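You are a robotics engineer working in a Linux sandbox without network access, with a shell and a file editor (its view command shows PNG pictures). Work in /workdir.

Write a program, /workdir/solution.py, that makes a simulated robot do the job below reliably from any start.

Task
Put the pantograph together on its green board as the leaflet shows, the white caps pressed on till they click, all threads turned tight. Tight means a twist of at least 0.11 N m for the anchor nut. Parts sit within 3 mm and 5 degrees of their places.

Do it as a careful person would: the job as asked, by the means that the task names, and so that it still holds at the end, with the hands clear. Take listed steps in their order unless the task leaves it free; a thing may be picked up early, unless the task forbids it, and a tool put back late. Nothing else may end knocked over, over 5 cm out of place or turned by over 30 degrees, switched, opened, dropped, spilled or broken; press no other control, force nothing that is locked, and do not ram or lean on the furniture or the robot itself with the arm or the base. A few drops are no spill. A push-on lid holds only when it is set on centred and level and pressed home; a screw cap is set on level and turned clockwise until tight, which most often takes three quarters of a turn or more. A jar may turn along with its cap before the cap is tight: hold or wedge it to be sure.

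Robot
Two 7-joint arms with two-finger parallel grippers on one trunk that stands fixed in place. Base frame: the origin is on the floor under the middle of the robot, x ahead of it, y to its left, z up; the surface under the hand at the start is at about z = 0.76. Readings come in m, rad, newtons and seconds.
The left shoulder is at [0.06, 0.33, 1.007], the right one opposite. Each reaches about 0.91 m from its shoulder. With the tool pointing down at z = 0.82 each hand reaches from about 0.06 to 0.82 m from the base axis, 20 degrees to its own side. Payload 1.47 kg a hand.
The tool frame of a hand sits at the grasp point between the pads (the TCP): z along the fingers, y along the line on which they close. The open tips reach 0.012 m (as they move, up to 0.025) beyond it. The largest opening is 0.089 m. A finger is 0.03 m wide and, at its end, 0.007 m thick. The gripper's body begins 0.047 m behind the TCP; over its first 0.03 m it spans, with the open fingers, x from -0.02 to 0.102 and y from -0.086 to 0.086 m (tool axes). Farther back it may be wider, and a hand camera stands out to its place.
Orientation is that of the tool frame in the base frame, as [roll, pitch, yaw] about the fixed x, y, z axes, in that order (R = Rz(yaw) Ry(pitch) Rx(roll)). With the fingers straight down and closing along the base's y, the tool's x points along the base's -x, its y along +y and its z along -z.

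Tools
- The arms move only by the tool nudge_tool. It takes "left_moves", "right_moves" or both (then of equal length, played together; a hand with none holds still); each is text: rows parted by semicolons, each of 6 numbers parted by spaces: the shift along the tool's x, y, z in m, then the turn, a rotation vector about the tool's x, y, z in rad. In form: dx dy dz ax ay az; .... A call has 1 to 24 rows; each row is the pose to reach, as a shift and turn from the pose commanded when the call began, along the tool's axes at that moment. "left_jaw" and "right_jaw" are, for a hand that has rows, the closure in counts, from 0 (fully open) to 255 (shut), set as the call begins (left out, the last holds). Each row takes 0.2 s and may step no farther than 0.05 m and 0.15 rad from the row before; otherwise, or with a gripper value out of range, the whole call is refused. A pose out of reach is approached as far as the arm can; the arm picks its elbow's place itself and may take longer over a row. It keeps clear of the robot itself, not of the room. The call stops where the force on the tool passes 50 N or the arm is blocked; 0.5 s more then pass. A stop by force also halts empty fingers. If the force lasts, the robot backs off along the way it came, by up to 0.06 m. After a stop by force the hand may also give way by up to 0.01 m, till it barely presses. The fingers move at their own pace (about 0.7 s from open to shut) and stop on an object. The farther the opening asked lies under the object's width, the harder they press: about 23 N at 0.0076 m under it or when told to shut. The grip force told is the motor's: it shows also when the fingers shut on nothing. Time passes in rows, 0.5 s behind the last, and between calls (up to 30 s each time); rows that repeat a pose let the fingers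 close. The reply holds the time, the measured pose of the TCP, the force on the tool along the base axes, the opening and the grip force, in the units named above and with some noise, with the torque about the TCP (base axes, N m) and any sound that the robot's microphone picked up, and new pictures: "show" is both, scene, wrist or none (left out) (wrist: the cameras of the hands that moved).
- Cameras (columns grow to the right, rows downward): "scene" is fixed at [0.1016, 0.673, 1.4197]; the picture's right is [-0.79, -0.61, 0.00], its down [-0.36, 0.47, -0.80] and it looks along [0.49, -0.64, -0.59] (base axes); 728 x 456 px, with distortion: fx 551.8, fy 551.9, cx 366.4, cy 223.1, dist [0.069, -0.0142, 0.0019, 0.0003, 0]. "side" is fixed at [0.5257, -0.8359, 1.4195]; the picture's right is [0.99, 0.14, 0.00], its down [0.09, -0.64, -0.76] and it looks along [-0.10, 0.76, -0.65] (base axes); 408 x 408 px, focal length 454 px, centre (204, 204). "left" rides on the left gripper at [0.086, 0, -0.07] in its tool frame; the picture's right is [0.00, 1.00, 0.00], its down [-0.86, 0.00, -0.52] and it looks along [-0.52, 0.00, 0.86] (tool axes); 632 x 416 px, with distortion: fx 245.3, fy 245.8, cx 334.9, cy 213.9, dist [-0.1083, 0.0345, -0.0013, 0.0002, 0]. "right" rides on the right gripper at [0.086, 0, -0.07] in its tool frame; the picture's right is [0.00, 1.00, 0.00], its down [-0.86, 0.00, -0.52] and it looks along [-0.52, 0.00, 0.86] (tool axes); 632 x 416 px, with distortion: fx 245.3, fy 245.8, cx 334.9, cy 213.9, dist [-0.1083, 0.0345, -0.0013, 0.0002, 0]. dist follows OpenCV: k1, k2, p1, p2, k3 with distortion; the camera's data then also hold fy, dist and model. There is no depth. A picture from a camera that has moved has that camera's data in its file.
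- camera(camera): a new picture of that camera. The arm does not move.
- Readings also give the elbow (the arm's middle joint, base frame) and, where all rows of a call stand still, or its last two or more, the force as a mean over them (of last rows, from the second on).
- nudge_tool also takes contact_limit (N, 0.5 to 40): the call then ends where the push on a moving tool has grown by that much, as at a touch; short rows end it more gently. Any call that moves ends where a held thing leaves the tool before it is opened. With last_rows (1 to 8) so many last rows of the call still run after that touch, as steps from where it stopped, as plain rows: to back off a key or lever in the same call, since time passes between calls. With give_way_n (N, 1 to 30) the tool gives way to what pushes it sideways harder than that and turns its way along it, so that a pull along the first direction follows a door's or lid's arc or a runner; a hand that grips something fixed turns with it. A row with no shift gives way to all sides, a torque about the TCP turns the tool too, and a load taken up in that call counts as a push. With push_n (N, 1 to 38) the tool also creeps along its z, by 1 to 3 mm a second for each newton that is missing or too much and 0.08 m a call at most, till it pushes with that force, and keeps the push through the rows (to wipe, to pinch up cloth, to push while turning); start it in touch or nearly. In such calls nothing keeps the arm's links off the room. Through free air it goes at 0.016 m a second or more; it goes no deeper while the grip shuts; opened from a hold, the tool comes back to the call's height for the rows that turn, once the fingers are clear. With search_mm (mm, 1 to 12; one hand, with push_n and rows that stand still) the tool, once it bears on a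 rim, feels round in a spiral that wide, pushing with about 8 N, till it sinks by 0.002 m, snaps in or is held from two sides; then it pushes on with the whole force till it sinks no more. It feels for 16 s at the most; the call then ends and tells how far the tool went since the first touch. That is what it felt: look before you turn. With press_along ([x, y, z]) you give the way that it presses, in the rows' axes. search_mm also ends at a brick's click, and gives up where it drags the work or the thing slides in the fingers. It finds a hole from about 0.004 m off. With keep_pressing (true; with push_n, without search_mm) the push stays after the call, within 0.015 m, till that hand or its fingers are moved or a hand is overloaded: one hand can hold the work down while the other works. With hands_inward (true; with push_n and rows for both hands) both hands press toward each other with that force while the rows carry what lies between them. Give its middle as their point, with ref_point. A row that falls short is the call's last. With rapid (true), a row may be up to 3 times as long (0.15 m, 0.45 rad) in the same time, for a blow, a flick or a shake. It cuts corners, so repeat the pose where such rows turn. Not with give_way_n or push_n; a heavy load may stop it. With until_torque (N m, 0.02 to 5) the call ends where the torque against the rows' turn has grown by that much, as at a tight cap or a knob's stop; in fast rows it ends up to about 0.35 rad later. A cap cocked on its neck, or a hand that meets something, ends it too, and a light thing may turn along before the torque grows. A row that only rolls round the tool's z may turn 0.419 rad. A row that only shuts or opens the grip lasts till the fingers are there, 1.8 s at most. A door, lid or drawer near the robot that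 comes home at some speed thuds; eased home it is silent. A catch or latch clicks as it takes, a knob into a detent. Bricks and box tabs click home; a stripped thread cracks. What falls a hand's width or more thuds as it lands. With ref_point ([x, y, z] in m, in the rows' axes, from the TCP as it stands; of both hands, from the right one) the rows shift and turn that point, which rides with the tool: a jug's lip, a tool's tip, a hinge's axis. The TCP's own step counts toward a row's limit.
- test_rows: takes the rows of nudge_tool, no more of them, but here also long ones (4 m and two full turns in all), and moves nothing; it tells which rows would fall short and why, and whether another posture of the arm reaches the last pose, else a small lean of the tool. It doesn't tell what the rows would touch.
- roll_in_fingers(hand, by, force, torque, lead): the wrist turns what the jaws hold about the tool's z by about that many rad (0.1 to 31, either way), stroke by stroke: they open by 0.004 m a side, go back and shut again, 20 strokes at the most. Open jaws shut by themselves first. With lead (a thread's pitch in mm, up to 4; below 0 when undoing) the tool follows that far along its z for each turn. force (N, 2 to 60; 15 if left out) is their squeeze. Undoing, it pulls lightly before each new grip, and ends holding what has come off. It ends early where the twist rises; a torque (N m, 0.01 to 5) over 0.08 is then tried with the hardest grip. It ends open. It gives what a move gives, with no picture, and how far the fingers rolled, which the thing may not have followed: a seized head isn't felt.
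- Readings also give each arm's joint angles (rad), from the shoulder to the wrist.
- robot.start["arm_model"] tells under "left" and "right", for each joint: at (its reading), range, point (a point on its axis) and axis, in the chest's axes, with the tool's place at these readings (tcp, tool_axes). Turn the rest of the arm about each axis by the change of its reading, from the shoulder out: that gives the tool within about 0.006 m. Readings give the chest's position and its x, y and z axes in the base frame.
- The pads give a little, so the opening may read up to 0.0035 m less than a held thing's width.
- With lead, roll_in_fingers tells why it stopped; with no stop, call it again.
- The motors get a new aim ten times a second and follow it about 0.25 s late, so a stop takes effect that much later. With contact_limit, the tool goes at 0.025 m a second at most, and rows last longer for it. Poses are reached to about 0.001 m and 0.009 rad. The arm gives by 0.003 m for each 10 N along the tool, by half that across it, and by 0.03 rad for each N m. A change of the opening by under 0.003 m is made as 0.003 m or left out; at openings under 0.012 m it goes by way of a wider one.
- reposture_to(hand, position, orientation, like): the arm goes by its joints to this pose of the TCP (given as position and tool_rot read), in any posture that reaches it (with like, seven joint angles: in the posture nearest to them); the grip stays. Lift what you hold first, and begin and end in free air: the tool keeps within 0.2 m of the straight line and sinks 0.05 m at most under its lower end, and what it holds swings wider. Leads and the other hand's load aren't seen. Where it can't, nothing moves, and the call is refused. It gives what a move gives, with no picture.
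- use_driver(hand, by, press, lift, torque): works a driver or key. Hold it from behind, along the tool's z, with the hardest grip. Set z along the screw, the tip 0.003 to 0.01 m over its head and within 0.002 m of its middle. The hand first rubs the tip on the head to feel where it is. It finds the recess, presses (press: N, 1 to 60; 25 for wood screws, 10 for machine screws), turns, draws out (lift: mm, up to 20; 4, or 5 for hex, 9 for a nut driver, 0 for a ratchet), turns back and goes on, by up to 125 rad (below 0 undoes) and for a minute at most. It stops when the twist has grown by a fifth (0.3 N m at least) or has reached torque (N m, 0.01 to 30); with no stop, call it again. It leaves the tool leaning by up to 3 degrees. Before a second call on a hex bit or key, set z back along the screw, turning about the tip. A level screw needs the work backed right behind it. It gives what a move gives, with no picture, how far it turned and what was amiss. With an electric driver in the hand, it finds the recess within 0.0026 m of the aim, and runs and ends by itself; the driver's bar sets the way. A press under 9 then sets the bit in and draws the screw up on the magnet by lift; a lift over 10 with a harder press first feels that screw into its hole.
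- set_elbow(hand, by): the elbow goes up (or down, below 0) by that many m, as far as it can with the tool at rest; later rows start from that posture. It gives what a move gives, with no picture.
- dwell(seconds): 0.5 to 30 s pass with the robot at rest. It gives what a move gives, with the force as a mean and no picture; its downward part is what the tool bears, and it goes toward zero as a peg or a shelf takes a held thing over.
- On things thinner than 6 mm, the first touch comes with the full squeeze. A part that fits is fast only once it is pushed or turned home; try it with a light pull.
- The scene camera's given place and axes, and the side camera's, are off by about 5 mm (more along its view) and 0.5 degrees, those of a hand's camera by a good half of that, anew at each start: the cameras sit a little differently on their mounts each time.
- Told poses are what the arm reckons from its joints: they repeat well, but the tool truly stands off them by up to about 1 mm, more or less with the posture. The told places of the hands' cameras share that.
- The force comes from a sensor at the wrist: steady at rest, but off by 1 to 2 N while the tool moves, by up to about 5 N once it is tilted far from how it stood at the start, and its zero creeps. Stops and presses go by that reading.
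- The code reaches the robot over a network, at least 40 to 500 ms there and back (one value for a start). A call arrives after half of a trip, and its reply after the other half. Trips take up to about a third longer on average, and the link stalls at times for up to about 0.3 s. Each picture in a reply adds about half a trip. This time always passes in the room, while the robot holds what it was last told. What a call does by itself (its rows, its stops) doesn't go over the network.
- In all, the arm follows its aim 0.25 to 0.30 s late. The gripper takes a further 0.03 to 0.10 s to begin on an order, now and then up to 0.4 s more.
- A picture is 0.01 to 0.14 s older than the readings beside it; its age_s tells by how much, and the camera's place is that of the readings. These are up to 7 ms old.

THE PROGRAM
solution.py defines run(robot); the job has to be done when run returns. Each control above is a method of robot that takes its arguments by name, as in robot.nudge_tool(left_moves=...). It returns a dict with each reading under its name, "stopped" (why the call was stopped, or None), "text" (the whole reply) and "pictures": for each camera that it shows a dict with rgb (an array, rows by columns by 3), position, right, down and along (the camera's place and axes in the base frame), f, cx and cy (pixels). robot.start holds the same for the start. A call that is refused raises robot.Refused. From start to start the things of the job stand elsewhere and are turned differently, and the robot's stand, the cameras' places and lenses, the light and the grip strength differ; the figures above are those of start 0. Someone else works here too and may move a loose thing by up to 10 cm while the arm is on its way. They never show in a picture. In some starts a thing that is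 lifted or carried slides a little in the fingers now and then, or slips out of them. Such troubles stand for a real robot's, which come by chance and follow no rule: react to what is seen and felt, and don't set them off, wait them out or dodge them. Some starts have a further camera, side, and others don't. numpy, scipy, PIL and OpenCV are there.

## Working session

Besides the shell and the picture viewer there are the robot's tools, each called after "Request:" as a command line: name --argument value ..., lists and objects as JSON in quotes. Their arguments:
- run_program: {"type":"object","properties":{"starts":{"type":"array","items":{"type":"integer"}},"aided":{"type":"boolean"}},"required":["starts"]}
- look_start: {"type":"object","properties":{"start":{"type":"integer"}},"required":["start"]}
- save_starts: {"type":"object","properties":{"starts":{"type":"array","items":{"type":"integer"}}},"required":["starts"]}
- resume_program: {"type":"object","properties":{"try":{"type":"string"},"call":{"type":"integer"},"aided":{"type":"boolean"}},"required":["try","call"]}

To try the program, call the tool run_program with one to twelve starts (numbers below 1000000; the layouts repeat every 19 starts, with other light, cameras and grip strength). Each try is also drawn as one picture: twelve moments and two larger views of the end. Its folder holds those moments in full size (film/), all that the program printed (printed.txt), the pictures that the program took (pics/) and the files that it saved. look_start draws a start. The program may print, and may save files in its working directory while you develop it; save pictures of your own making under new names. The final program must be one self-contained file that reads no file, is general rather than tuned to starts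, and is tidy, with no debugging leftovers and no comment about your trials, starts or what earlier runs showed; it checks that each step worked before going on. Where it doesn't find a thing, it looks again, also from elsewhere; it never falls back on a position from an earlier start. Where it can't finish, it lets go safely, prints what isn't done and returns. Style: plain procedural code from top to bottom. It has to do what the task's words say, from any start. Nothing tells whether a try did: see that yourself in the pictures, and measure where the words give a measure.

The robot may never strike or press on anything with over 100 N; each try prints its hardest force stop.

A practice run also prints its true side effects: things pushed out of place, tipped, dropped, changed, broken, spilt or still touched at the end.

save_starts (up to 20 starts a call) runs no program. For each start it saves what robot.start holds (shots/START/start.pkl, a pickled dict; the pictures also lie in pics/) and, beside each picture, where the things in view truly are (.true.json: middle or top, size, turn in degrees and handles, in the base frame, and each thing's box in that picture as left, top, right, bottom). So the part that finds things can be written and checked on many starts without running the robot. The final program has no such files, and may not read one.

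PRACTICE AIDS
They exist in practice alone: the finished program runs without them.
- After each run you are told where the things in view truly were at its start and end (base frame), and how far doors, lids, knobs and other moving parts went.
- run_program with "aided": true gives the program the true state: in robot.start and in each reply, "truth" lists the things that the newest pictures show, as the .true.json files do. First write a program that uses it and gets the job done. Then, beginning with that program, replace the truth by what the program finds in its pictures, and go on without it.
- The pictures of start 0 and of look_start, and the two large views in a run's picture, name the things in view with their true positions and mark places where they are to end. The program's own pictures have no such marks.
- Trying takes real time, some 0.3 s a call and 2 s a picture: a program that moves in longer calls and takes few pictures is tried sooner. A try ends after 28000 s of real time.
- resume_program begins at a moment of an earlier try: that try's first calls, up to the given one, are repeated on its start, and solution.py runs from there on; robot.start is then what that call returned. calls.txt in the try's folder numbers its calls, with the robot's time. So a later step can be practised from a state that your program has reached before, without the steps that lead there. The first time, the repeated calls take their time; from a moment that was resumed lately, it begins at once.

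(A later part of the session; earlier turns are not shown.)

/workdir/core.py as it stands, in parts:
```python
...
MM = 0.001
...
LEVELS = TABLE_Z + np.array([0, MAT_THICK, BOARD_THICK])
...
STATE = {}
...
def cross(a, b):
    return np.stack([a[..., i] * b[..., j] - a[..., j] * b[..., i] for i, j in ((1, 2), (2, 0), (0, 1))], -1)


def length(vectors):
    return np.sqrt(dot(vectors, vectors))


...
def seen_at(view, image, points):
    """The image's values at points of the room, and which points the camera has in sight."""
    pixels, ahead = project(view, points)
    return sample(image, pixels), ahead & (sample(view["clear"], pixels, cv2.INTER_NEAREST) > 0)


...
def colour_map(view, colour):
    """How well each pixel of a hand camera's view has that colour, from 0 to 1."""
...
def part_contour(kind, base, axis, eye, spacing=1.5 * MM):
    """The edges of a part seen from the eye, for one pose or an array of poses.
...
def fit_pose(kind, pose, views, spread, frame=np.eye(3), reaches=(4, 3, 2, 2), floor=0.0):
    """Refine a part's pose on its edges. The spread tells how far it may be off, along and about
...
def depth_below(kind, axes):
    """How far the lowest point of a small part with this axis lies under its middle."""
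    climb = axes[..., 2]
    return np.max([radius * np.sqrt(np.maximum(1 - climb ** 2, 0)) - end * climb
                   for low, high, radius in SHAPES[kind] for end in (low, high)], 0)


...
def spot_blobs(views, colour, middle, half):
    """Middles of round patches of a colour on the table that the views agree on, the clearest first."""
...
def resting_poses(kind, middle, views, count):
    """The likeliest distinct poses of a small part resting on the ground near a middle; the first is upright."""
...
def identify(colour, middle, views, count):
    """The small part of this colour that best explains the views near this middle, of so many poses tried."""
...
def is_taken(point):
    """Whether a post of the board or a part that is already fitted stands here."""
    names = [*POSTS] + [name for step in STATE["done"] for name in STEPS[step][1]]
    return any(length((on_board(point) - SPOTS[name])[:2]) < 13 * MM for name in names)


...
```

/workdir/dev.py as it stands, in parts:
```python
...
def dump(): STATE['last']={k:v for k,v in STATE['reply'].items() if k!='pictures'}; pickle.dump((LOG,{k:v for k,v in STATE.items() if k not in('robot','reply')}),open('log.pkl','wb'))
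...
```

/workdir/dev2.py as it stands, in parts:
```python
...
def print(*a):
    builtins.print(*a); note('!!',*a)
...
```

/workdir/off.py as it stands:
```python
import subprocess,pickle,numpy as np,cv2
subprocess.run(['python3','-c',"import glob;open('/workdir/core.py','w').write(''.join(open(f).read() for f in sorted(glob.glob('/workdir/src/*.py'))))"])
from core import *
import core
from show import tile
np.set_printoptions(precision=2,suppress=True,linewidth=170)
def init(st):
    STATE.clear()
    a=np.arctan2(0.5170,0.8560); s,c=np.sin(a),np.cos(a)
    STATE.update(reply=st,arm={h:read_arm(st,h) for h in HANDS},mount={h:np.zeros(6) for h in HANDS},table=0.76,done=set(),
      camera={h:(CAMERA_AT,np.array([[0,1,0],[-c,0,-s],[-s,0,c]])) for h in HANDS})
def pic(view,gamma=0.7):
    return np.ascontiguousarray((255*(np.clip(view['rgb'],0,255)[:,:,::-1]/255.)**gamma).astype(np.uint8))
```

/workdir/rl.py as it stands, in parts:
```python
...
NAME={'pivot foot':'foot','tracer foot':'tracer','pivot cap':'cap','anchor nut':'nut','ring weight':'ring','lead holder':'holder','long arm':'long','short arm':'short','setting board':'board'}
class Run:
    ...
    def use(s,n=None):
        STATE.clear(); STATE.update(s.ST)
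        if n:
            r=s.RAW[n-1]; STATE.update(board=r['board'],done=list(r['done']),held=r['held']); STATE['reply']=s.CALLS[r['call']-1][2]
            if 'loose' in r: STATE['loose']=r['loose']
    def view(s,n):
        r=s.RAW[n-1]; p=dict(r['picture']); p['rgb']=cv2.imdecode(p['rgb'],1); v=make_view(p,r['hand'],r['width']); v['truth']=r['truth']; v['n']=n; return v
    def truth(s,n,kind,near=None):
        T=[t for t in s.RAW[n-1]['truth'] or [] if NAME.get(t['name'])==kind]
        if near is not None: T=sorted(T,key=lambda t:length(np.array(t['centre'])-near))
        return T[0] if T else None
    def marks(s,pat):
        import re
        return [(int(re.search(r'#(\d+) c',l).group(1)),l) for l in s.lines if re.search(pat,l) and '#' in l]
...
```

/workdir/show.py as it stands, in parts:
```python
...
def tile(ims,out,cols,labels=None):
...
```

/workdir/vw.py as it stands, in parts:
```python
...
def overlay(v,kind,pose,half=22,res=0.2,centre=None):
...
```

Request:
run_program --starts '[91,92,93,94,95,96,97,98]' --aided true

```text
start 91: the program ran to its end; ended at 1320 s after 342 calls; force stops 0; side effects: none; picture: runs/042_start91/film.png
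truly, at the start (base frame, m): setting board middle [0.514, 0.076, 0.778], turned -87.0 degrees; pivot foot middle [0.596, -0.304, 0.782], turned -70.0 degrees; pivot foot middle [0.673, -0.149, 0.778], turned 13.0 degrees; pivot foot middle [0.552, -0.252, 0.782], turned -30.0 degrees; tracer foot middle [0.402, -0.255, 0.782], turned -57.0 degrees; long arm middle [0.514, 0.449, 0.776], turned -3.0 degrees; long arm middle [0.512, 0.399, 0.776], turned -3.0 degrees; short arm middle [0.51, 0.349, 0.776], turned -3.0 degrees; short arm middle [0.507, 0.299, 0.776], turned -3.0 degrees; lead holder middle [0.5, -0.294, 0.773], turned 145.0 degrees; ring weight middle [0.401, -0.315, 0.771], turned -159.0 degrees; pivot cap middle [0.575, -0.176, 0.772], turned 26.0 degrees; pivot cap middle [0.413, -0.111, 0.769], turned -80.0 degrees; pivot cap middle [0.415, -0.2, 0.772], turned -58.0 degrees; pivot cap middle [0.659, -0.204, 0.772], turned -141.0 degrees; anchor nut middle [0.468, -0.185, 0.772], turned -147.0 degrees
truly, at the end (base frame, m): setting board middle [0.514, 0.076, 0.778], turned -87.0 degrees; pivot foot middle [0.597, 0.081, 0.783], turned -41.0 degrees; pivot foot middle [0.514, 0.141, 0.783], turned 47.0 degrees; pivot foot middle [0.521, 0.011, 0.783], turned -12.0 degrees; tracer foot middle [0.437, 0.072, 0.783], turned -24.0 degrees; long arm middle [0.521, 0.011, 0.788], turned 43.0 degrees; long arm middle [0.514, 0.141, 0.783], turned -36.0 degrees; short arm middle [0.476, 0.107, 0.788], turned 42.0 degrees; short arm middle [0.479, 0.042, 0.783], turned -36.0 degrees; lead holder middle [0.445, -0.058, 0.798], turned 33.0 degrees; ring weight middle [0.446, -0.058, 0.813], turned -128.0 degrees; pivot cap middle [0.521, 0.011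, 0.798], turned 43.0 degrees; pivot cap middle [0.514, 0.141, 0.798], turned -75.0 degrees; pivot cap middle [0.437, 0.072, 0.798], turned -51.0 degrees; pivot cap middle [0.597, 0.081, 0.798], turned -126.0 degrees; anchor nut middle [0.43, 0.201, 0.792], turned -142.0 degrees
The pantograph is put together.
cpu 130 wall 780 sim 1320.4 pictures 196 calls 342

start 92: the program ran to its end; ended at 1286 s after 315 calls; force stops 0; side effects: none; picture: runs/042_start92/film.png
truly, at the start (base frame, m): setting board middle [0.61, 0.067, 0.778], turned -87.0 degrees; pivot foot middle [0.753, -0.169, 0.782], turned -80.0 degrees; pivot foot middle [0.728, -0.255, 0.782], turned -126.0 degrees; pivot foot middle [0.567, -0.333, 0.776], turned -34.0 degrees; tracer foot middle [0.504, -0.237, 0.782], turned 153.0 degrees; long arm middle [0.615, 0.451, 0.776], turned 5.0 degrees; long arm middle [0.619, 0.401, 0.776], turned 5.0 degrees; short arm middle [0.623, 0.351, 0.776], turned 5.0 degrees; short arm middle [0.627, 0.301, 0.776], turned 5.0 degrees; lead holder middle [0.543, -0.286, 0.773], turned 47.0 degrees; ring weight middle [0.671, -0.147, 0.771], turned -85.0 degrees; pivot cap middle [0.753, -0.216, 0.772], turned 81.0 degrees; pivot cap middle [0.668, -0.188, 0.772], turned 57.0 degrees; pivot cap middle [0.739, -0.331, 0.766], turned 47.0 degrees; pivot cap middle [0.579, -0.148, 0.772], turned 138.0 degrees; anchor nut middle [0.515, -0.194, 0.772], turned 101.0 degrees
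truly, at the end (base frame, m): setting board middle [0.608, 0.067, 0.778], turned -86.0 degrees; pivot foot middle [0.691, 0.073, 0.783], turned -61.0 degrees; pivot foot middle [0.607, 0.132, 0.783], turned -80.0 degrees; pivot foot middle [0.615, 0.003, 0.783], turned 37.0 degrees; tracer foot middle [0.532, 0.062, 0.783], turned 154.0 degrees; long arm middle [0.615, 0.003, 0.788], turned 43.0 degrees; long arm middle [0.606, 0.132, 0.783], turned -35.0 degrees; short arm middle [0.569, 0.098, 0.788], turned 43.0 degrees; short arm middle [0.573, 0.032, 0.783], turned -36.0 degrees; lead holder middle [0.539, -0.067, 0.798], turned 32.0 degrees; ring weight middle [0.538, -0.067, 0.813], turned -69.0 degrees; pivot cap middle [0.691, 0.073, 0.798], turned 105.0 degrees; pivot cap middle [0.615, 0.003, 0.798], turned 28.0 degrees; pivot cap middle [0.532, 0.062, 0.798], turned 99.0 degrees; pivot cap middle [0.607, 0.132, 0.798], turned 146.0 degrees; anchor nut middle [0.523, 0.192, 0.792], turned 143.0 degrees
The pantograph is put together.
cpu 119 wall 724 sim 1286.2 pictures 185 calls 315

start 93: the program ran to its end; ended at 1436 s after 362 calls; force stops 0; side effects: none; picture: runs/042_start93/film.png
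truly, at the start (base frame, m): setting board middle [0.516, -0.024, 0.778], turned -88.0 degrees; pivot foot middle [0.672, -0.238, 0.776], turned -109.0 degrees; pivot foot middle [0.412, -0.349, 0.782], turned 175.0 degrees; pivot foot middle [0.65, -0.287, 0.782], turned 130.0 degrees; tracer foot middle [0.463, -0.262, 0.782], turned 45.0 degrees; long arm middle [0.518, 0.345, 0.776], turned -5.0 degrees; long arm middle [0.514, 0.295, 0.776], turned -5.0 degrees; short arm middle [0.51, 0.246, 0.776], turned -5.0 degrees; short arm middle [0.506, 0.196, 0.776], turned -5.0 degrees; lead holder middle [0.457, -0.198, 0.767], turned -66.0 degrees; ring weight middle [0.516, -0.297, 0.771], turned -173.0 degrees; pivot cap middle [0.411, -0.239, 0.772], turned -173.0 degrees; pivot cap middle [0.377, -0.284, 0.766], turned -176.0 degrees; pivot cap middle [0.587, -0.346, 0.772], turned 18.0 degrees; pivot cap middle [0.614, -0.235, 0.772], turned -28.0 degrees; anchor nut middle [0.527, -0.237, 0.772], turned -5.0 degrees
truly, at the end (base frame, m): setting board middle [0.516, -0.024, 0.778], turned -88.0 degrees; pivot foot middle [0.522, -0.089, 0.783], turned -92.0 degrees; pivot foot middle [0.599, -0.021, 0.783], turned -33.0 degrees; pivot foot middle [0.517, 0.041, 0.783], turned 170.0 degrees; tracer foot middle [0.439, -0.027, 0.783], turned 80.0 degrees; long arm middle [0.522, -0.089, 0.788], turned 41.0 degrees; long arm middle [0.517, 0.041, 0.783], turned -37.0 degrees; short arm middle [0.478, 0.007, 0.788], turned 41.0 degrees; short arm middle [0.481, -0.058, 0.783], turned -37.0 degrees; lead holder middle [0.445, -0.157, 0.798], turned -80.0 degrees; ring weight middle [0.445, -0.157, 0.813], turned -154.0 degrees; pivot cap middle [0.439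, -0.027, 0.798], turned 150.0 degrees; pivot cap middle [0.517, 0.041, 0.798], turned -143.0 degrees; pivot cap middle [0.599, -0.021, 0.798], turned 68.0 degrees; pivot cap middle [0.522, -0.089, 0.798], turned -14.0 degrees; anchor nut middle [0.434, 0.103, 0.792], turned 31.0 degrees
cap tracer: a cap has moved
The pantograph is put together.
cpu 179 wall 908 sim 1436.2 pictures 215 calls 362

start 94: the program ran to its end; ended at 1461 s after 359 calls; force stops 0; side effects: none; picture: runs/042_start94/film.png
truly, at the start (base frame, m): setting board middle [0.648, -0.033, 0.778], turned 85.0 degrees; pivot foot middle [0.714, -0.401, 0.782], turned -154.0 degrees; pivot foot middle [0.528, -0.416, 0.782], turned 129.0 degrees; pivot foot middle [0.611, -0.361, 0.782], turned 56.0 degrees; tracer foot middle [0.667, -0.369, 0.782], turned 107.0 degrees; long arm middle [0.632, 0.356, 0.776], turned -1.0 degrees; long arm middle [0.631, 0.306, 0.776], turned -1.0 degrees; short arm middle [0.631, 0.256, 0.776], turned -1.0 degrees; short arm middle [0.63, 0.206, 0.776], turned -1.0 degrees; lead holder middle [0.718, -0.325, 0.773], turned 176.0 degrees; ring weight middle [0.497, -0.317, 0.771], turned -80.0 degrees; pivot cap middle [0.603, -0.267, 0.772], turned -179.0 degrees; pivot cap middle [0.628, -0.321, 0.772], turned 22.0 degrees; pivot cap middle [0.506, -0.24, 0.772], turned 139.0 degrees; pivot cap middle [0.737, -0.231, 0.772], turned 125.0 degrees; anchor nut middle [0.477, -0.392, 0.766], turned -176.0 degrees
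truly, at the end (base frame, m): setting board middle [0.648, -0.033, 0.778], turned 85.0 degrees; pivot foot middle [0.565, -0.025, 0.783], turned -121.0 degrees; pivot foot middle [0.639, -0.097, 0.783], turned 160.0 degrees; pivot foot middle [0.65, 0.032, 0.783], turned 78.0 degrees; tracer foot middle [0.724, -0.039, 0.783], turned -102.0 degrees; long arm middle [0.65, 0.032, 0.788], turned 34.0 degrees; long arm middle [0.639, -0.097, 0.783], turned -44.0 degrees; short arm middle [0.681, -0.068, 0.788], turned -146.0 degrees; short arm middle [0.687, -0.003, 0.783], turned -43.0 degrees; lead holder middle [0.736, 0.09, 0.798], turned 19.0 degrees; ring weight middle [0.737, 0.09, 0.813], turned -149.0 degrees; pivot cap middle [0.65, 0.032, 0.798], turned -164.0 degrees; pivot cap middle [0.724, -0.039, 0.798], turned 67.0 degrees; pivot cap middle [0.565, -0.025, 0.798], turned 161.0 degrees; pivot cap middle [0.639, -0.097, 0.798], turned 71.0 degrees; anchor nut middle [0.713, -0.169, 0.792], turned 171.0 degrees
The pantograph is put together.
cpu 154 wall 891 sim 1461.1 pictures 197 calls 359

start 95: the program crashed; ended at 1465 s after 410 calls; force stops 0; side effects: none; picture: runs/042_start95/film.png
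truly, at the start (base frame, m): setting board middle [0.588, -0.025, 0.778], turned -91.0 degrees; pivot foot middle [0.654, -0.432, 0.778], turned 52.0 degrees; pivot foot middle [0.555, -0.394, 0.782], turned -88.0 degrees; pivot foot middle [0.563, -0.325, 0.782], turned 91.0 degrees; tracer foot middle [0.695, -0.282, 0.782], turned 74.0 degrees; long arm middle [0.579, 0.363, 0.776], turned -2.0 degrees; long arm middle [0.577, 0.313, 0.776], turned -2.0 degrees; short arm middle [0.576, 0.263, 0.776], turned -2.0 degrees; short arm middle [0.575, 0.213, 0.776], turned -2.0 degrees; lead holder middle [0.624, -0.274, 0.773], turned 8.0 degrees; ring weight middle [0.596, -0.377, 0.771], turned 175.0 degrees; pivot cap middle [0.592, -0.213, 0.77], turned 93.0 degrees; pivot cap middle [0.448, -0.304, 0.772], turned 22.0 degrees; pivot cap middle [0.535, -0.261, 0.772], turned 90.0 degrees; pivot cap middle [0.484, -0.347, 0.772], turned 88.0 degrees; anchor nut middle [0.54, -0.209, 0.77], turned -1.0 degrees
truly, at the end (base frame, m): setting board middle [0.588, -0.025, 0.778], turned -91.0 degrees; pivot foot middle [0.593, 0.04, 0.783], turned 132.0 degrees; pivot foot middle [0.59, -0.09, 0.783], turned -52.0 degrees; pivot foot middle [0.671, -0.027, 0.783], turned -119.0 degrees; tracer foot middle [0.511, -0.023, 0.783], turned 93.0 degrees; long arm middle [0.59, -0.09, 0.789], turned 38.0 degrees; long arm middle [0.592, 0.04, 0.783], turned -40.0 degrees; short arm middle [0.552, 0.009, 0.788], turned 38.0 degrees; short arm middle [0.55, -0.057, 0.783], turned -41.0 degrees; lead holder middle [0.616, -0.275, 0.773], turned 8.0 degrees; ring weight middle [0.596, -0.377, 0.771], turned 175.0 degrees; pivot cap middle [0.511, -0.023, 0.798],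 turned -160.0 degrees; pivot cap middle [0.671, -0.027, 0.798], turned 82.0 degrees; pivot cap middle [0.593, 0.04, 0.798], turned 103.0 degrees; pivot cap middle [0.59, -0.09, 0.798], turned 68.0 degrees; anchor nut middle [0.54, -0.209, 0.77], turned -1.0 degrees
nut: no nut is in sight
nut: a nut is not where it was seen
nut: a nut is not where it was seen
cpu 208 wall 893 sim 1464.7 pictures 255 calls 410
Traceback (most recent call last):
  File "solution.py", line 2009, in run
    _run(Proxy(robot))
    ~~~~^^^^^^^^^^^^^^
  File "solution.py", line 1967, in run
    attempt(assemble)
    ~~~~~~~^^^^^^^^^^
  File "solution.py", line 65, in attempt
    return action(*arguments)
  File "solution.py", line 1960, in assemble
    if not carry_out(step):
           ~~~~~~~~~^^^^^^
  File "solution.py", line 1927, in carry_out
    survey()
    ~~~~~~^^
  File "solution.py", line 2021, in survey
    if len(SETBACKS)>6: raise SystemError('too many surveys')
                        ^^^^^^^^^^^^^^^^^^^^^^^^^^^^^^^^^^^^^
SystemError: too many surveys

start 96: the program ran to its end; ended at 1510 s after 356 calls; force stops 0; side effects: none; picture: runs/042_start96/film.png
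truly, at the start (base frame, m): setting board middle [0.581, -0.076, 0.778], turned -90.0 degrees; pivot foot middle [0.636, -0.338, 0.782], turned 151.0 degrees; pivot foot middle [0.459, -0.443, 0.782], turned -30.0 degrees; pivot foot middle [0.542, -0.439, 0.782], turned 18.0 degrees; tracer foot middle [0.68, -0.412, 0.782], turned 171.0 degrees; long arm middle [0.569, 0.308, 0.776], turned 3.0 degrees; long arm middle [0.572, 0.258, 0.776], turned 3.0 degrees; short arm middle [0.574, 0.208, 0.776], turned 3.0 degrees; short arm middle [0.576, 0.158, 0.776], turned 3.0 degrees; lead holder middle [0.433, -0.317, 0.771], turned -82.0 degrees; ring weight middle [0.584, -0.293, 0.771], turned -168.0 degrees; pivot cap middle [0.511, -0.328, 0.772], turned 162.0 degrees; pivot cap middle [0.581, -0.482, 0.766], turned -101.0 degrees; pivot cap middle [0.705, -0.31, 0.772], turned -30.0 degrees; pivot cap middle [0.458, -0.264, 0.77], turned -145.0 degrees; anchor nut middle [0.58, -0.401, 0.772], turned 179.0 degrees
truly, at the end (base frame, m): setting board middle [0.582, -0.077, 0.778], turned -90.0 degrees; pivot foot middle [0.665, -0.077, 0.783], turned -52.0 degrees; pivot foot middle [0.585, -0.012, 0.783], turned 15.0 degrees; pivot foot middle [0.585, -0.142, 0.783], turned 38.0 degrees; tracer foot middle [0.505, -0.077, 0.783], turned -160.0 degrees; long arm middle [0.584, -0.142, 0.788], turned -141.0 degrees; long arm middle [0.585, -0.012, 0.783], turned -39.0 degrees; short arm middle [0.546, -0.044, 0.788], turned 38.0 degrees; short arm middle [0.545, -0.11, 0.783], turned -40.0 degrees; lead holder middle [0.505, -0.207, 0.798], turned 95.0 degrees; ring weight middle [0.504, -0.207, 0.813], turned -163.0 degrees; pivot cap middle [0.585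, -0.012, 0.798], turned 132.0 degrees; pivot cap middle [0.505, -0.077, 0.798], turned 11.0 degrees; pivot cap middle [0.665, -0.077, 0.798], turned 36.0 degrees; pivot cap middle [0.585, -0.142, 0.798], turned 139.0 degrees; anchor nut middle [0.505, 0.053, 0.792], turned -111.0 degrees
The pantograph is put together.
cpu 167 wall 911 sim 1509.3 pictures 200 calls 356

start 97: the program ran to its end; ended at 1308 s after 325 calls; force stops 0; side effects: none; picture: runs/042_start97/film.png
truly, at the start (base frame, m): setting board middle [0.495, -0.027, 0.778], turned -88.0 degrees; pivot foot middle [0.461, -0.225, 0.782], turned 120.0 degrees; pivot foot middle [0.508, -0.228, 0.782], turned 116.0 degrees; pivot foot middle [0.525, -0.287, 0.782], turned 57.0 degrees; tracer foot middle [0.608, -0.251, 0.782], turned 149.0 degrees; long arm middle [0.531, 0.351, 0.776], turned -2.0 degrees; long arm middle [0.529, 0.301, 0.776], turned -2.0 degrees; short arm middle [0.527, 0.251, 0.776], turned -2.0 degrees; short arm middle [0.525, 0.201, 0.776], turned -2.0 degrees; lead holder middle [0.64, -0.412, 0.773], turned -109.0 degrees; ring weight middle [0.562, -0.355, 0.771], turned -84.0 degrees; pivot cap middle [0.42, -0.433, 0.766], turned 158.0 degrees; pivot cap middle [0.405, -0.29, 0.772], turned 93.0 degrees; pivot cap middle [0.568, -0.416, 0.772], turned 12.0 degrees; pivot cap middle [0.412, -0.235, 0.772], turned -155.0 degrees; anchor nut middle [0.444, -0.389, 0.772], turned -128.0 degrees
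truly, at the end (base frame, m): setting board middle [0.496, -0.029, 0.778], turned -88.0 degrees; pivot foot middle [0.501, -0.094, 0.783], turned 134.0 degrees; pivot foot middle [0.579, -0.026, 0.783], turned 131.0 degrees; pivot foot middle [0.497, 0.036, 0.783], turned 93.0 degrees; tracer foot middle [0.419, -0.032, 0.783], turned -171.0 degrees; long arm middle [0.501, -0.093, 0.788], turned 40.0 degrees; long arm middle [0.497, 0.036, 0.783], turned -37.0 degrees; short arm middle [0.458, 0.002, 0.788], turned 41.0 degrees; short arm middle [0.46, -0.063, 0.783], turned -37.0 degrees; lead holder middle [0.422, -0.161, 0.798], turned 145.0 degrees; ring weight middle [0.423, -0.161, 0.813], turned -57.0 degrees; pivot cap middle [0.419, -0.032, 0.798], turned -67.0 degrees; pivot cap middle [0.579, -0.026, 0.798], turned 105.0 degrees; pivot cap middle [0.501, -0.094, 0.798], turned 50.0 degrees; pivot cap middle [0.497, 0.036, 0.798], turned -123.0 degrees; anchor nut middle [0.414, 0.098, 0.792], turned -79.0 degrees
The pantograph is put together.
cpu 176 wall 845 sim 1307.6 pictures 191 calls 325

start 98: the program ran to its end; ended at 1645 s after 391 calls; force stops 0; side effects: none; picture: runs/042_start98/film.png
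truly, at the start (base frame, m): setting board middle [0.58, -0.08, 0.778], turned -90.0 degrees; pivot foot middle [0.597, -0.483, 0.776], turned 166.0 degrees; pivot foot middle [0.519, -0.484, 0.776], turned -126.0 degrees; pivot foot middle [0.429, -0.352, 0.779], turned -94.0 degrees; tracer foot middle [0.567, -0.328, 0.782], turned 115.0 degrees; long arm middle [0.57, 0.301, 0.776], turned 4.0 degrees; long arm middle [0.574, 0.252, 0.776], turned 4.0 degrees; short arm middle [0.578, 0.202, 0.776], turned 4.0 degrees; short arm middle [0.582, 0.152, 0.776], turned 4.0 degrees; lead holder middle [0.584, -0.376, 0.773], turned 63.0 degrees; ring weight middle [0.678, -0.437, 0.771], turned 112.0 degrees; pivot cap middle [0.652, -0.312, 0.772], turned 112.0 degrees; pivot cap middle [0.441, -0.438, 0.772], turned -137.0 degrees; pivot cap middle [0.459, -0.29, 0.772], turned 120.0 degrees; pivot cap middle [0.533, -0.403, 0.772], turned -13.0 degrees; anchor nut middle [0.529, -0.263, 0.769], turned -119.0 degrees
truly, at the end (base frame, m): setting board middle [0.579, -0.08, 0.778], turned -90.0 degrees; pivot foot middle [0.583, -0.145, 0.783], turned -152.0 degrees; pivot foot middle [0.582, -0.015, 0.783], turned -73.0 degrees; pivot foot middle [0.662, -0.08, 0.783], turned -39.0 degrees; tracer foot middle [0.502, -0.081, 0.783], turned -153.0 degrees; long arm middle [0.582, -0.145, 0.788], turned -141.0 degrees; long arm middle [0.582, -0.015, 0.783], turned -39.0 degrees; short arm middle [0.542, -0.048, 0.788], turned 40.0 degrees; short arm middle [0.542, -0.113, 0.783], turned -39.0 degrees; lead holder middle [0.503, -0.211, 0.798], turned 10.0 degrees; ring weight middle [0.503, -0.211, 0.813], turned -180.0 degrees; pivot cap middle [0.582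, -0.015, 0.798], turned 141.0 degrees; pivot cap middle [0.583, -0.145, 0.798], turned -109.0 degrees; pivot cap middle [0.662, -0.08, 0.798], turned 174.0 degrees; pivot cap middle [0.502, -0.081, 0.798], turned 29.0 degrees; anchor nut middle [0.501, 0.049, 0.792], turned -69.0 degrees
foot top: a part slipped out of the right hand
The pantograph is put together.
cpu 202 wall 910 sim 1644.8 pictures 225 calls 391
```

```bash
cd /workdir; python3 st.py 42 | cut -c1-260; grep -n "blobs yellow\|found\|inspect nut\|!!\|survey board\|calibrated" runs/042_start95/notes.txt | cut -c1-330; cat vw.py | head -40
```

```text
91 SD fle:1 fto:1 fri:1 ftr:1 a1:1 a2:1 a3:1 a4:1 SD p24+ cle:2 p24+ cto:1 p24+ cri:1 p24+ ctr:2 r r r R R nut:1 hol:1 rin:1
92 fle:1 fto:1 fri:1 ftr:1 a1:1 a2:2 a3:1 a4:1 p24+ cle:1 p24+ cto:1 p24+ cri:1 p24+ ctr:1 r r r R R nut:1 hol:1 rin:1
93 fle:1 fto:1 fri:1 ftr:2 a1:1 a2:1 a3:1 a4:1 p24+ cle:1 p24+ cto:1 p24+ cri:1 !a cap has moved! ctr:0(-0.1 -0.8 5.1 e0.25 c0.07) p24+ ctr:1 r r r R R nut:1 SD hol:1 rin:1
94 fle:1 fto:1 fri:1 ftr:1 a1:1 a2:1 a3:1 a4:1 p24+ cle:1 p24+ cto:1 p24- cri:1 p29+ cri:1 p24+ ctr:1 r r r r r r r r r nut:1(0.6 -0.3 2.1 e0.58 c0.91) r R R nut:1 SD hol:1 rin:1
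95 SD fle:1 fto:1 fri:1 ftr:2 a1:1 a2:1 a3:3 a4:1 p24+ cle:5 p24+ cto:1 p24+ cri:1 SD p24+ ctr:1 !no nut is in sight! !a nut is not where it was se! !a nut is not where it was se!
96 fle:1 fto:1 fri:1 ftr:1 a1:1 a2:3 a3:2 a4:1 p24+ cle:2 p24+ cto:1 SD p24+ cri:1 p24+ ctr:1 r r r R R nut:1 SD hol:1 rin:1
97 fle:1 fto:1 fri:1 ftr:1 a1:1 a2:1 a3:1 a4:1 p24+ cle:1 p24+ cto:1 p24+ cri:1 p24+ ctr:1 r r r R R nut:1 SD hol:1 rin:1
98 fle:1 SD !a part slipped out of the ri! fto:0(0.3 0.1 -1.5 e0.20 c0.00) fto:1 fri:1 ftr:1 a1:1 a2:1 a3:1 a4:1 p24+ cle:1 p24+ cto:1 p24+ cri:1 p24+ ctr:1 SD r r r R R nut:1 SD hol:1 rin:1
1:calibrated right 0.96 [-0.5 -1.5 3.4 3.0 2.6 5.8] [0.589 -0.026 0.772] #8 c12
2:calibrated left 0.97 [2.7 0.6 -2.6 -3.5 1.3 1.0] [0.587 -0.027 0.772] #16 c23
3:survey board 0.94 [0.589 -0.025 0.772] #32 c43
10:  blobs yellow 21 21 [1.05 0.63 0.63 0.63 0.62 0.62] #32 c43
11:  found [[short [0.575 0.211 0.778] 1.48 1] [short [0.576 0.261 0.778] 1.48 2] [long [0.577 0.311 0.777] 1.42 2] [long [0.579 0.361 0.777] 1.34 0] [tracer [0.696 -0.283 0.773] 1.19 1] [cap [0.536 -0.261 0.773] 1.17 1] [cap [0.449 -0.304 0.773] 1.11 0] [cap [0.485 -0.347 0.773] 1.10 1] [holder [0.625 -0.275 0.774] 1.05 91] [ca
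206:survey board 0.75 [0.588 -0.027 0.772] #185 c322
209:  blobs yellow 5 5 [1.01 0.65 0.61 0.61 0.58 0.58] #185 c322
210:  found [[ring [0.597 -0.378 0.772] 1.04 1] [holder [0.618 -0.276 0.774] 1.01 91]] #185 c322
211:!! nut: no nut is in sight #185 c322
212:survey board 0.84 [0.59 -0.025 0.772] #201 c342
215:  blobs yellow 8 8 [1.06 0.65 0.65 0.65 0.62 0.54] #201 c342
216:  found [[holder [0.618 -0.277 0.774] 1.06 90] [ring [0.597 -0.377 0.772] 1.04 1]] #201 c342
217:survey board 0.77 [0.588 -0.027 0.772] #217 c361
220:  blobs yellow 4 4 [1.03 0.75 0.70 0.62 0.61 0.53] #217 c361
221:  found [[ring [0.597 -0.378 0.772] 1.04 0] [holder [0.618 -0.277 0.774] 1.03 95] [nut [0.541 -0.207 0.77] 0.75 86]] #217 c361
222:inspect nut 0.71 False False [0.13 0.13 0.13] #220 c365
223:!! nut: a nut is not where it was seen #220 c365
224:survey board 0.74 [0.588 -0.027 0.772] #236 c385
227:  blobs yellow 8 8 [1.05 0.66 0.65 0.63 0.60 0.55] #236 c385
228:  found [[ring [0.597 -0.377 0.772] 1.06 1] [holder [0.618 -0.277 0.774] 1.05 96]] #236 c385
229:survey board 0.81 [0.589 -0.025 0.772] #252 c406
232:  blobs yellow 5 5 [1.06 0.75 0.69 0.63 0.63 0.57] #252 c406
233:  found [[holder [0.618 -0.277 0.774] 1.06 93] [ring [0.597 -0.377 0.772] 1.03 0] [nut [0.541 -0.206 0.77] 0.75 85]] #252 c406
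234:inspect nut 0.59 False False [0.13 0.13 0.13] #255 c409
235:!! nut: a nut is not where it was seen #255 c409
236:!! cpu 208 wall 893 sim 1464.70 pictures 255 calls 410 #255 c410
import sys
from off import *
def load(run):
    import glob
    d=glob.glob(f'/workdir/runs/{int(run):03d}_*')[0]
    L,S=pickle.load(open(d+'/log.pkl','rb')); STATE.update(S)
    for t,v in L:
        for x in (v if isinstance(v,list) else [v]):
            if isinstance(x,dict) and 'rgb' in x: x['rgb']=x['rgb'].astype(np.float32)
    return L
def crop(v,box=(235,100,435,300),s=2):
    return cv2.resize(pic(v)[box[1]:box[3],box[0]:box[2]][::-1,::-1],None,fx=s,fy=s,interpolation=cv2.INTER_CUBIC)
if __name__=='__main__':
    L=load(sys.argv[1]); 
    if len(sys.argv)<3: print([(i,t) for i,(t,v) in enumerate(L)])
    else:
        idx=eval(sys.argv[2]); box=eval(sys.argv[3]) if len(sys.argv)>3 else (235,100,435,300); s=float(sys.argv[4]) if len(sys.argv)>4 else 2
        tile([crop(L[i][1],box,s) for i in idx],'v/a.png',int(1600/((box[2]-box[0])*s)),[f'{i} {L[i][0]}' for i in idx])
def overlay(v,kind,pose,half=22,res=0.2,centre=None):
    c=pose[0] if centre is None else centre; d=unit(c-v['place']); r=v['axes'][0]*-1; r=unit(r-d*(r@d)); dn=np.cross(d,r)
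    g=np.arange(-half,half,res)*MM
    im=pic({'rgb':sample(v['rgb'],project(v,c+g[None,:,None]*r+g[:,None,None]*dn)[0],cv2.INTER_CUBIC)},0.6)
    if kind is None: return im
    if kind in ARM_HOLES: P=placed(arm_contour(kind,(v['place']-pose[0])@pose[1]),*pose)[0]; vis=ol=np.ones(len(P),bool)
    else: P,T,O,vis,ol=part_contour(kind,pose[0],pose[1][:,2],v['place'])
    X=v['place']+(P-v['place'])*(length(c-v['place'])/((P-v['place'])@d))[:,None]-c
    for x,a,b in zip(X,vis,ol):
        if a: cv2.circle(im,(int(round((x@r/MM+half)/res)),int(round((x@dn/MM+half)/res))),0,(255,0,255) if b else (255,255,0),-1)
    return im
```

```bash
cd /workdir; cat > t7.py <<'E'
from rl import *
R=Run(42,95)
ims=[]
for ns in ((218,219,220),(253,254,255)):
    R.use(ns[0]); vs=[R.view(n) for n in ns]
    print(R.truth(ns[0],'nut'))
    mid=np.array([0.541,-0.207,0.77])
    p=identify('yellow',mid,vs,8); print(p['kind'],p['score'],p['pose'][0],p['pose'][1][:,2])
    ims+=[overlay(v,p['kind'],p['pose'],half=30,res=0.15) for v in vs]
tile(ims,'v/a.png',3)
E
python3 t7.py; grep -n -A22 "PLAN nut" runs/042_start94/notes.txt | cut -c1-220; grep -n -A12 "PLAN cap right" runs/042_start94/notes.txt | cut -c1-220
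```

```text
{'name': 'anchor nut', 'centre': [0.54, -0.209, 0.77], 'size': [0.022, 0.022, 0.012], 'yaw': -1.0, 'tilt': 90, 'foot_top_z': [0.756, 0.785]}
nut 0.7012508092981425 [ 0.54 -0.21  0.77] [ 0.04  1.   -0.02]
{'name': 'anchor nut', 'centre': [0.54, -0.209, 0.77], 'size': [0.022, 0.022, 0.012], 'yaw': -1.0, 'tilt': 90, 'foot_top_z': [0.756, 0.785]}
nut 0.6875572668341119 [ 0.54 -0.21  0.77] [ 0.04  1.   -0.01]
174:PLAN nut right 0.67 [0.0 0.0 23.9] 0.00 -30.00 0.00 962.70 #158 c267
175-hover nut [-0.7 0.1 -0.1] 0.62 #159 c268
176-gripped nut [-0.7 0.0 0.0] 0.67 20.30 20.5 #160 c270
177-   board 0.66 [0.3 -0.4 0.1] [4.0 2.5 0.6] #161 c272
178-   in hand [0.2 0.0 0.2] [-0.2 24.2 0.3] 0.67 #161 c272
179-   board 0.68 [-0.1 0.1 0.1] [-1.8 0.7 0.5] #162 c273
180-   in hand [0.2 0.0 0.2] [-0.3 24.8 0.3] 0.62 #162 c273
181-   touch [0.2 0.3 9.2] [-0.3 -0.2 0.3] #162 c274
182-   eased 2.90 [-0.1 -0.2 0.2] #162 c275
183-   eased 2.00 [-0.3 -0.4 3.1] #162 c276
184-   eased 2.00 [-0.3 -0.1 3.2] #162 c277
185-   rolled None [fingers rolled: 12.008 strokes: 6] [713.9 -170.3 821.9] 0.23 #162 c278
186-   rolled None [fingers rolled: 12.008 strokes: 5] [713.7 -169.0 822.1] 2.62 #162 c279
187-   rolled the grip shut on nothing [fingers rolled: 0.716 strokes: 1] [714.2 -169.5 823.9] -0.32 #162 c280
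188-   rolled the grip shut on nothing [fingers rolled: 0.0 strokes: 0] [714.3 -169.5 824.0] -0.32 #162 c281
189-   rolled the jaws are shut, and hold nothing [fingers rolled: 0.0 strokes: 0] [714.3 -169.4 824.0] -0.32 #162 c282
190-   rolled the jaws are shut, and hold nothing [fingers rolled: 0.0 strokes: 0] [714.3 -169.4 824.0] -0.32 #162 c283
191-   rolled the jaws are shut, and hold nothing [fingers rolled: 0.0 strokes: 0] [714.3 -169.4 824.0] -0.32 #162 c284
192-   rolled the jaws are shut, and hold nothing [fingers rolled: 0.0 strokes: 0] [714.3 -169.4 824.0] -0.32 #162 c285
193-   rolled the jaws are shut, and hold nothing [fingers rolled: 0.0 strokes: 0] [714.3 -169.4 824.0] -0.32 #162 c286
194-   board 0.74 [-0.1 0.8 -0.4] [0.3 -3.0 1.0] #165 c290
195-check nut [[0.6 -0.3 2.1] [0.6 -0.3 2.1]] 3.35 0.58 0.91 #165 c290
196-   rolled None [fingers rolled: 12.008 strokes: 6] [713.6 -169.8 819.7] 0.23 #165 c293
141:PLAN cap right right 0.36 [0.0 0.0 19.5] 0.00 30.00 0.00 795.20 #135 c220
142-hover cap [0.4 -0.1 -0.0] 0.76 #136 c221
143-gripped cap [-1.9 0.0 0.7] 0.67 17.60 20.6 #137 c223
144-   board 0.69 [-0.3 -0.1 -0.3] [-1.8 1.6 0.1] #138 c225
145-   in hand [0.0 0.0 0.0] [-0.1 5.5 0.1] 0.68 #138 c225
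146-   board 0.72 [-0.0 0.1 -0.0] [-1.6 1.2 -0.3] #139 c226
147-   in hand [0.0 0.0 0.0] [-0.1 6.8 0.1] 0.76 #139 c226
148-   touch [0.1 0.4 7.3] [-0.2 0.1 0.2] #139 c227
149-   eased 0.33 [-0.6 0.2 -0.1] #139 c228
150-   eased -1.07 [-1.2 0.0 2.5] #139 c229
151-   pressed 24 [-0.7 -1.3 -7.5] 0 #139 c231
152-   board 0.63 [-0.1 -0.6 -0.1] [3.1 -1.0 -5.3] #142 c236
153-check cap right [[-0.0 -0.4 0.7] [-0.0 -0.4 0.7]] 0.91 0.71 0.85 #142 c236
```

View /workdir/v/a.png

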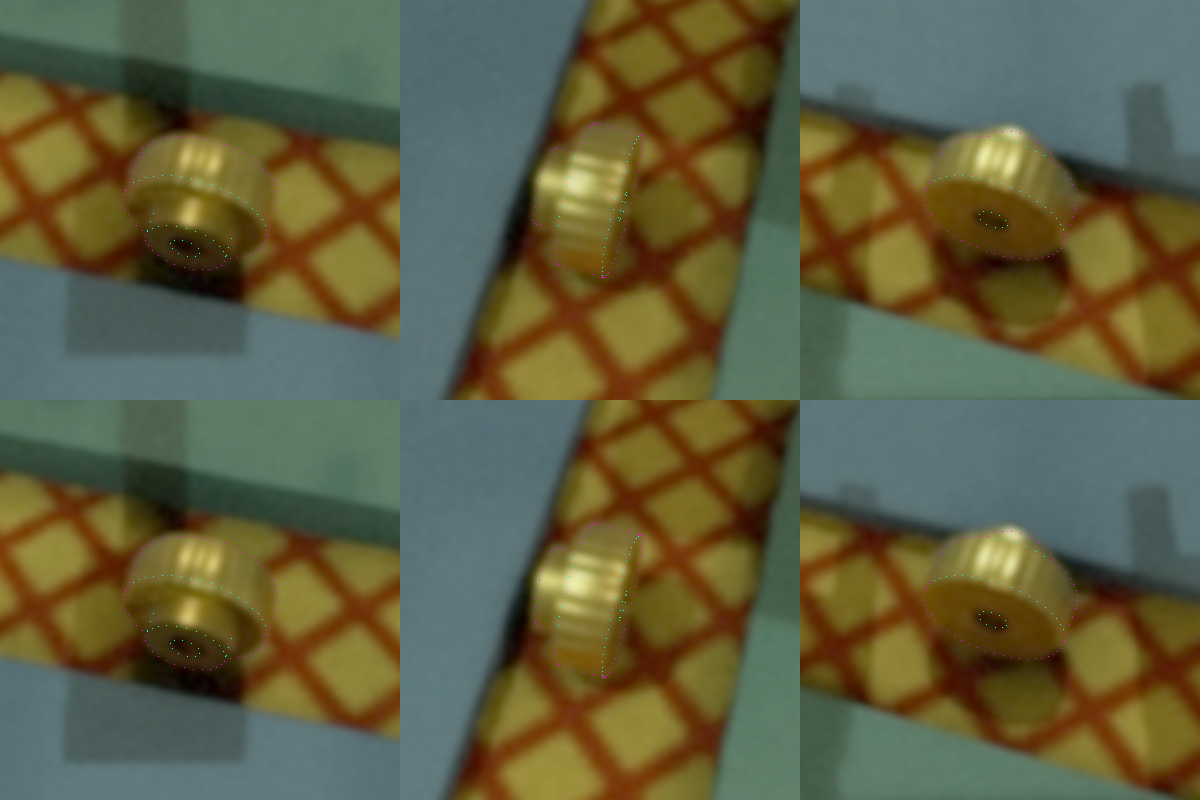

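```bash
cd /workdir; cat miss.py | head -40; ls runs | tr '\n' ' '; df -h /workdir | tail -1
```

```text
from rl import *
import sys,re
OFF={'foot':9,'tracer':9,'cap':0,'nut':-2.5,'ring':0,'holder':-1,'long':0,'short':0}
def rows(R):
    out=[]
    for n,l in R.marks('^PLAN'):
        step=re.match(r'PLAN (.*?) (left|right) [0-9]',l).group(1); kind=STEPS[step][0]
        T=[m for m,_ in R.marks('^   touch') if m>n]
        C=[m for m,l2 in R.marks('^check '+step) if m>n]
        if not T or not C or T[0]>C[0]: continue
        m=T[0]; R.use(m); v=R.view(m); STATE['board']=R.RAW[m]['board']
        held=R.RAW[m]['held'] or R.RAW[m-1]['held']
        est=compose(tool_of(v),held['grip']); c=est[0]+est[1][:,2]*OFF[kind]*MM
        t=R.truth(m,kind,c); s=seat(step)[0]+UP*OFF[kind]*MM; ts=R.truth(C[0],kind,s)
        if t is None or ts is None: continue
        y=v['tool_axes'][:,1]; F=np.array([cross(y,-UP),y,UP])
        eh=F@(c-t['centre'])*1000; es=F@(s-ts['centre'])*1000
        out.append((step,kind,v['hand'],eh,es,sum(n<x<C[0] for x in T),np.degrees(bearing(F[0]))))
    return out
if __name__=='__main__':
    A=[]
    for a in sys.argv[1:]:
        r,s=map(int,a.split(':')); x=rows(Run(r,s)); A+=x
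        for h in HANDS:
            y=[e for e in x if e[2]==h]
            if y: print(a,h,len(y),'hand',np.mean([e[3] for e in y],0),'seat',np.mean([e[4] for e in y],0),'miss',np.mean([e[4]-e[3] for e in y],0),[e[5] for e in y])
    for k in OFF:
        y=[e for e in A if e[1]==k]
        if y: print(k,len(y),'hand',np.mean([e[3] for e in y],0),np.std([e[3] for e in y],0),'seat',np.mean([e[4] for e in y],0),np.std([e[4] for e in y],0),'miss',np.mean([e[4]-e[3] for e in y],0),np.std([e[4]-e[3] for e in y],0))
002_start0 004_start0 005_start0 006_start0 007_start19 008_start19 009_start6 010_start6 011_start6 012_start6 013_start25 014_start25 015_start25 016_start25 017_start25 018_start25 019_start25 020_start25 021_start38 021_start52 022_start39 022_start40 022_start41 022_start42 022_start43 022_start44 022_start45 022_start46 022_start47 022_start48 022_start49 022_start50 023_start51 023_start53 023_start54 023_start55 023_start56 024_start50 025_start25 026_start25 027_start25 027_start6 028_start0 028_start1 028_start3 028_start5 029_start0 029_start12 029_start2 029_start4 029_start5 029_start9 030_start57 030_start62 030_start67 030_start69 030_start71 030_start75 031_start58 031_start59 031_start61 031_start68 031_start70 031_start73 031_start74 032_start60 032_start63 032_start64 032_start65 032_start66 032_start72 032_start74 033_start64 034_start64 035_start64 036_start64 037_start76 037_start77 037_start78 037_start79 037_start80 037_start81 037_start82 037_start83 038_start76 039_start64 040_start81 041_start83 041_start84 041_start85 041_start86 041_start87 041_start88 041_start89 041_start90 042_start91 042_start92 042_start93 042_start94 042_start95 042_start96 042_start97 042_start98 /dev/vda        252G   13G   69G  16% /
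```

```bash
cd /workdir; cat > ny.py <<'E'
from rl import *
import core,sys,re
def feats(kind,pose,views):
    origin, axes = pose; F=[]
    for view in views:
        points, _, outwards, _, outline = part_contour(kind, origin, axes[:, 2], view["place"], 2 * MM)
        body = outline & (length(cross(points - origin, axes[:, 2])) > 5 * MM)
        points, outwards = points[body], outwards[body]
        inside = np.r_[points - 2.5 * MM * outwards, (points + origin) / 2]
        out=points + 3 * MM * outwards
        f=lambda c,p,m=1: np.mean(np.multiply(*seen_at(view, colour_map(view, c), p))) if m else np.mean(seen_at(view, colour_map(view, c), p)[0])
        F.append([f('yellow',inside),f('yellow',out,0),f('lattice',inside),f('lattice',out,0),f('mat',inside),f('mat',out,0)])
    gap = np.abs(origin[2] - depth_below(kind, axes[:, 2]) - LEVELS).min()
    return np.sum(F,0)/(len(views)+0.5),gap
def cands(mid,views,count):
    views = [view for view in views if seen_at(view, view["clear"], mid[None])[1][0]]
    out=[]
    if len(views)<2: return out
    close = min(length(view["place"] - mid) for view in views) < 0.17
    for kind in ('nut','holder'):
        for i,pose in enumerate(resting_poses(kind,mid,views,count)):
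            for reaches in [(3, 3, 2, 2)] + [(7, 5, 4, 3, 2, 2)] * int(close):
                p,e=fit_pose(kind, pose, views, [3 * MM] * 3 + [0.2] * 3, reaches=reaches)
                out.append((kind,i,p,e,*feats(kind,p,views),len(views)))
    return out
D=[]
dirs=sorted(glob.glob('runs/03[0127]_*')+glob.glob('runs/04[12]_*'))[int(sys.argv[1])::2]
for d in dirs:
    if not os.path.exists(d+'/log.pkl'): continue
    r,s=map(int,re.match(r'runs/(\d+)_start(\d+)',d).groups()); R=Run(r,s)
    for n,l in R.marks('^survey board')[:1 if s!=95 else 6]:
        R.use(n); vs=[R.view(k) for k in range(n-15,n+1) if R.RAW[k-1]['hand']=='right' and k>16]
        T={k:next((t for v in vs for t in v['truth'] if NAME.get(t['name'])==k),None) for k in ('nut','holder')}
        blobs=[m for m in spot_blobs(vs,'yellow',STATE['home']+[0,-0.25,0],[0.24,0.28]) if not is_taken(m)]
        near=lambda m:min(length((m-t['centre'])[:2]) for t in T.values() if t)
        blobs=[m for m in blobs if near(m)<0.015]+[m for m in blobs if near(m)>=0.015][:6]
        D.append((r,s,n,'survey',T,[(m,cands(m,vs,8)) for m in blobs]))
    for n,l in R.marks('^inspect (nut|holder)'):
        R.use(n); k=l.split()[1]; vs=[R.view(k) for k in range(n-(2 if k=='nut' else 4),n+1)]
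        T={k:next((t for v in vs for t in v['truth'] if NAME.get(t['name'])==k),None) for k in ('nut','holder')}
        if T[k]:
            m=np.array(T[k]['centre']); D.append((r,s,n,'close',T,[(m,cands(m,vs,8))]+[(m+x,cands(m+x,vs,4)) for x in ([[0.03,0.02,0],[-0.02,-0.03,0]] if m[2]<0.7712 else [])]))
    pickle.dump(D,open('ny%s.pkl'%sys.argv[1],'wb')); print(d,flush=True)
E
export OMP_NUM_THREADS=1 OPENBLAS_NUM_THREADS=1; (timeout 570 python3 ny.py 0 > o1.txt 2>&1 &  timeout 570 python3 ny.py 1 > o2.txt 2>&1; wait); tail -n3 o1.txt o2.txt; wc -l o1.txt o2.txt
```

```text
==> o1.txt <==
runs/042_start93
runs/042_start95
runs/042_start97

==> o2.txt <==
runs/042_start94
runs/042_start96
runs/042_start98
 21 o1.txt
 22 o2.txt
 43 total
```

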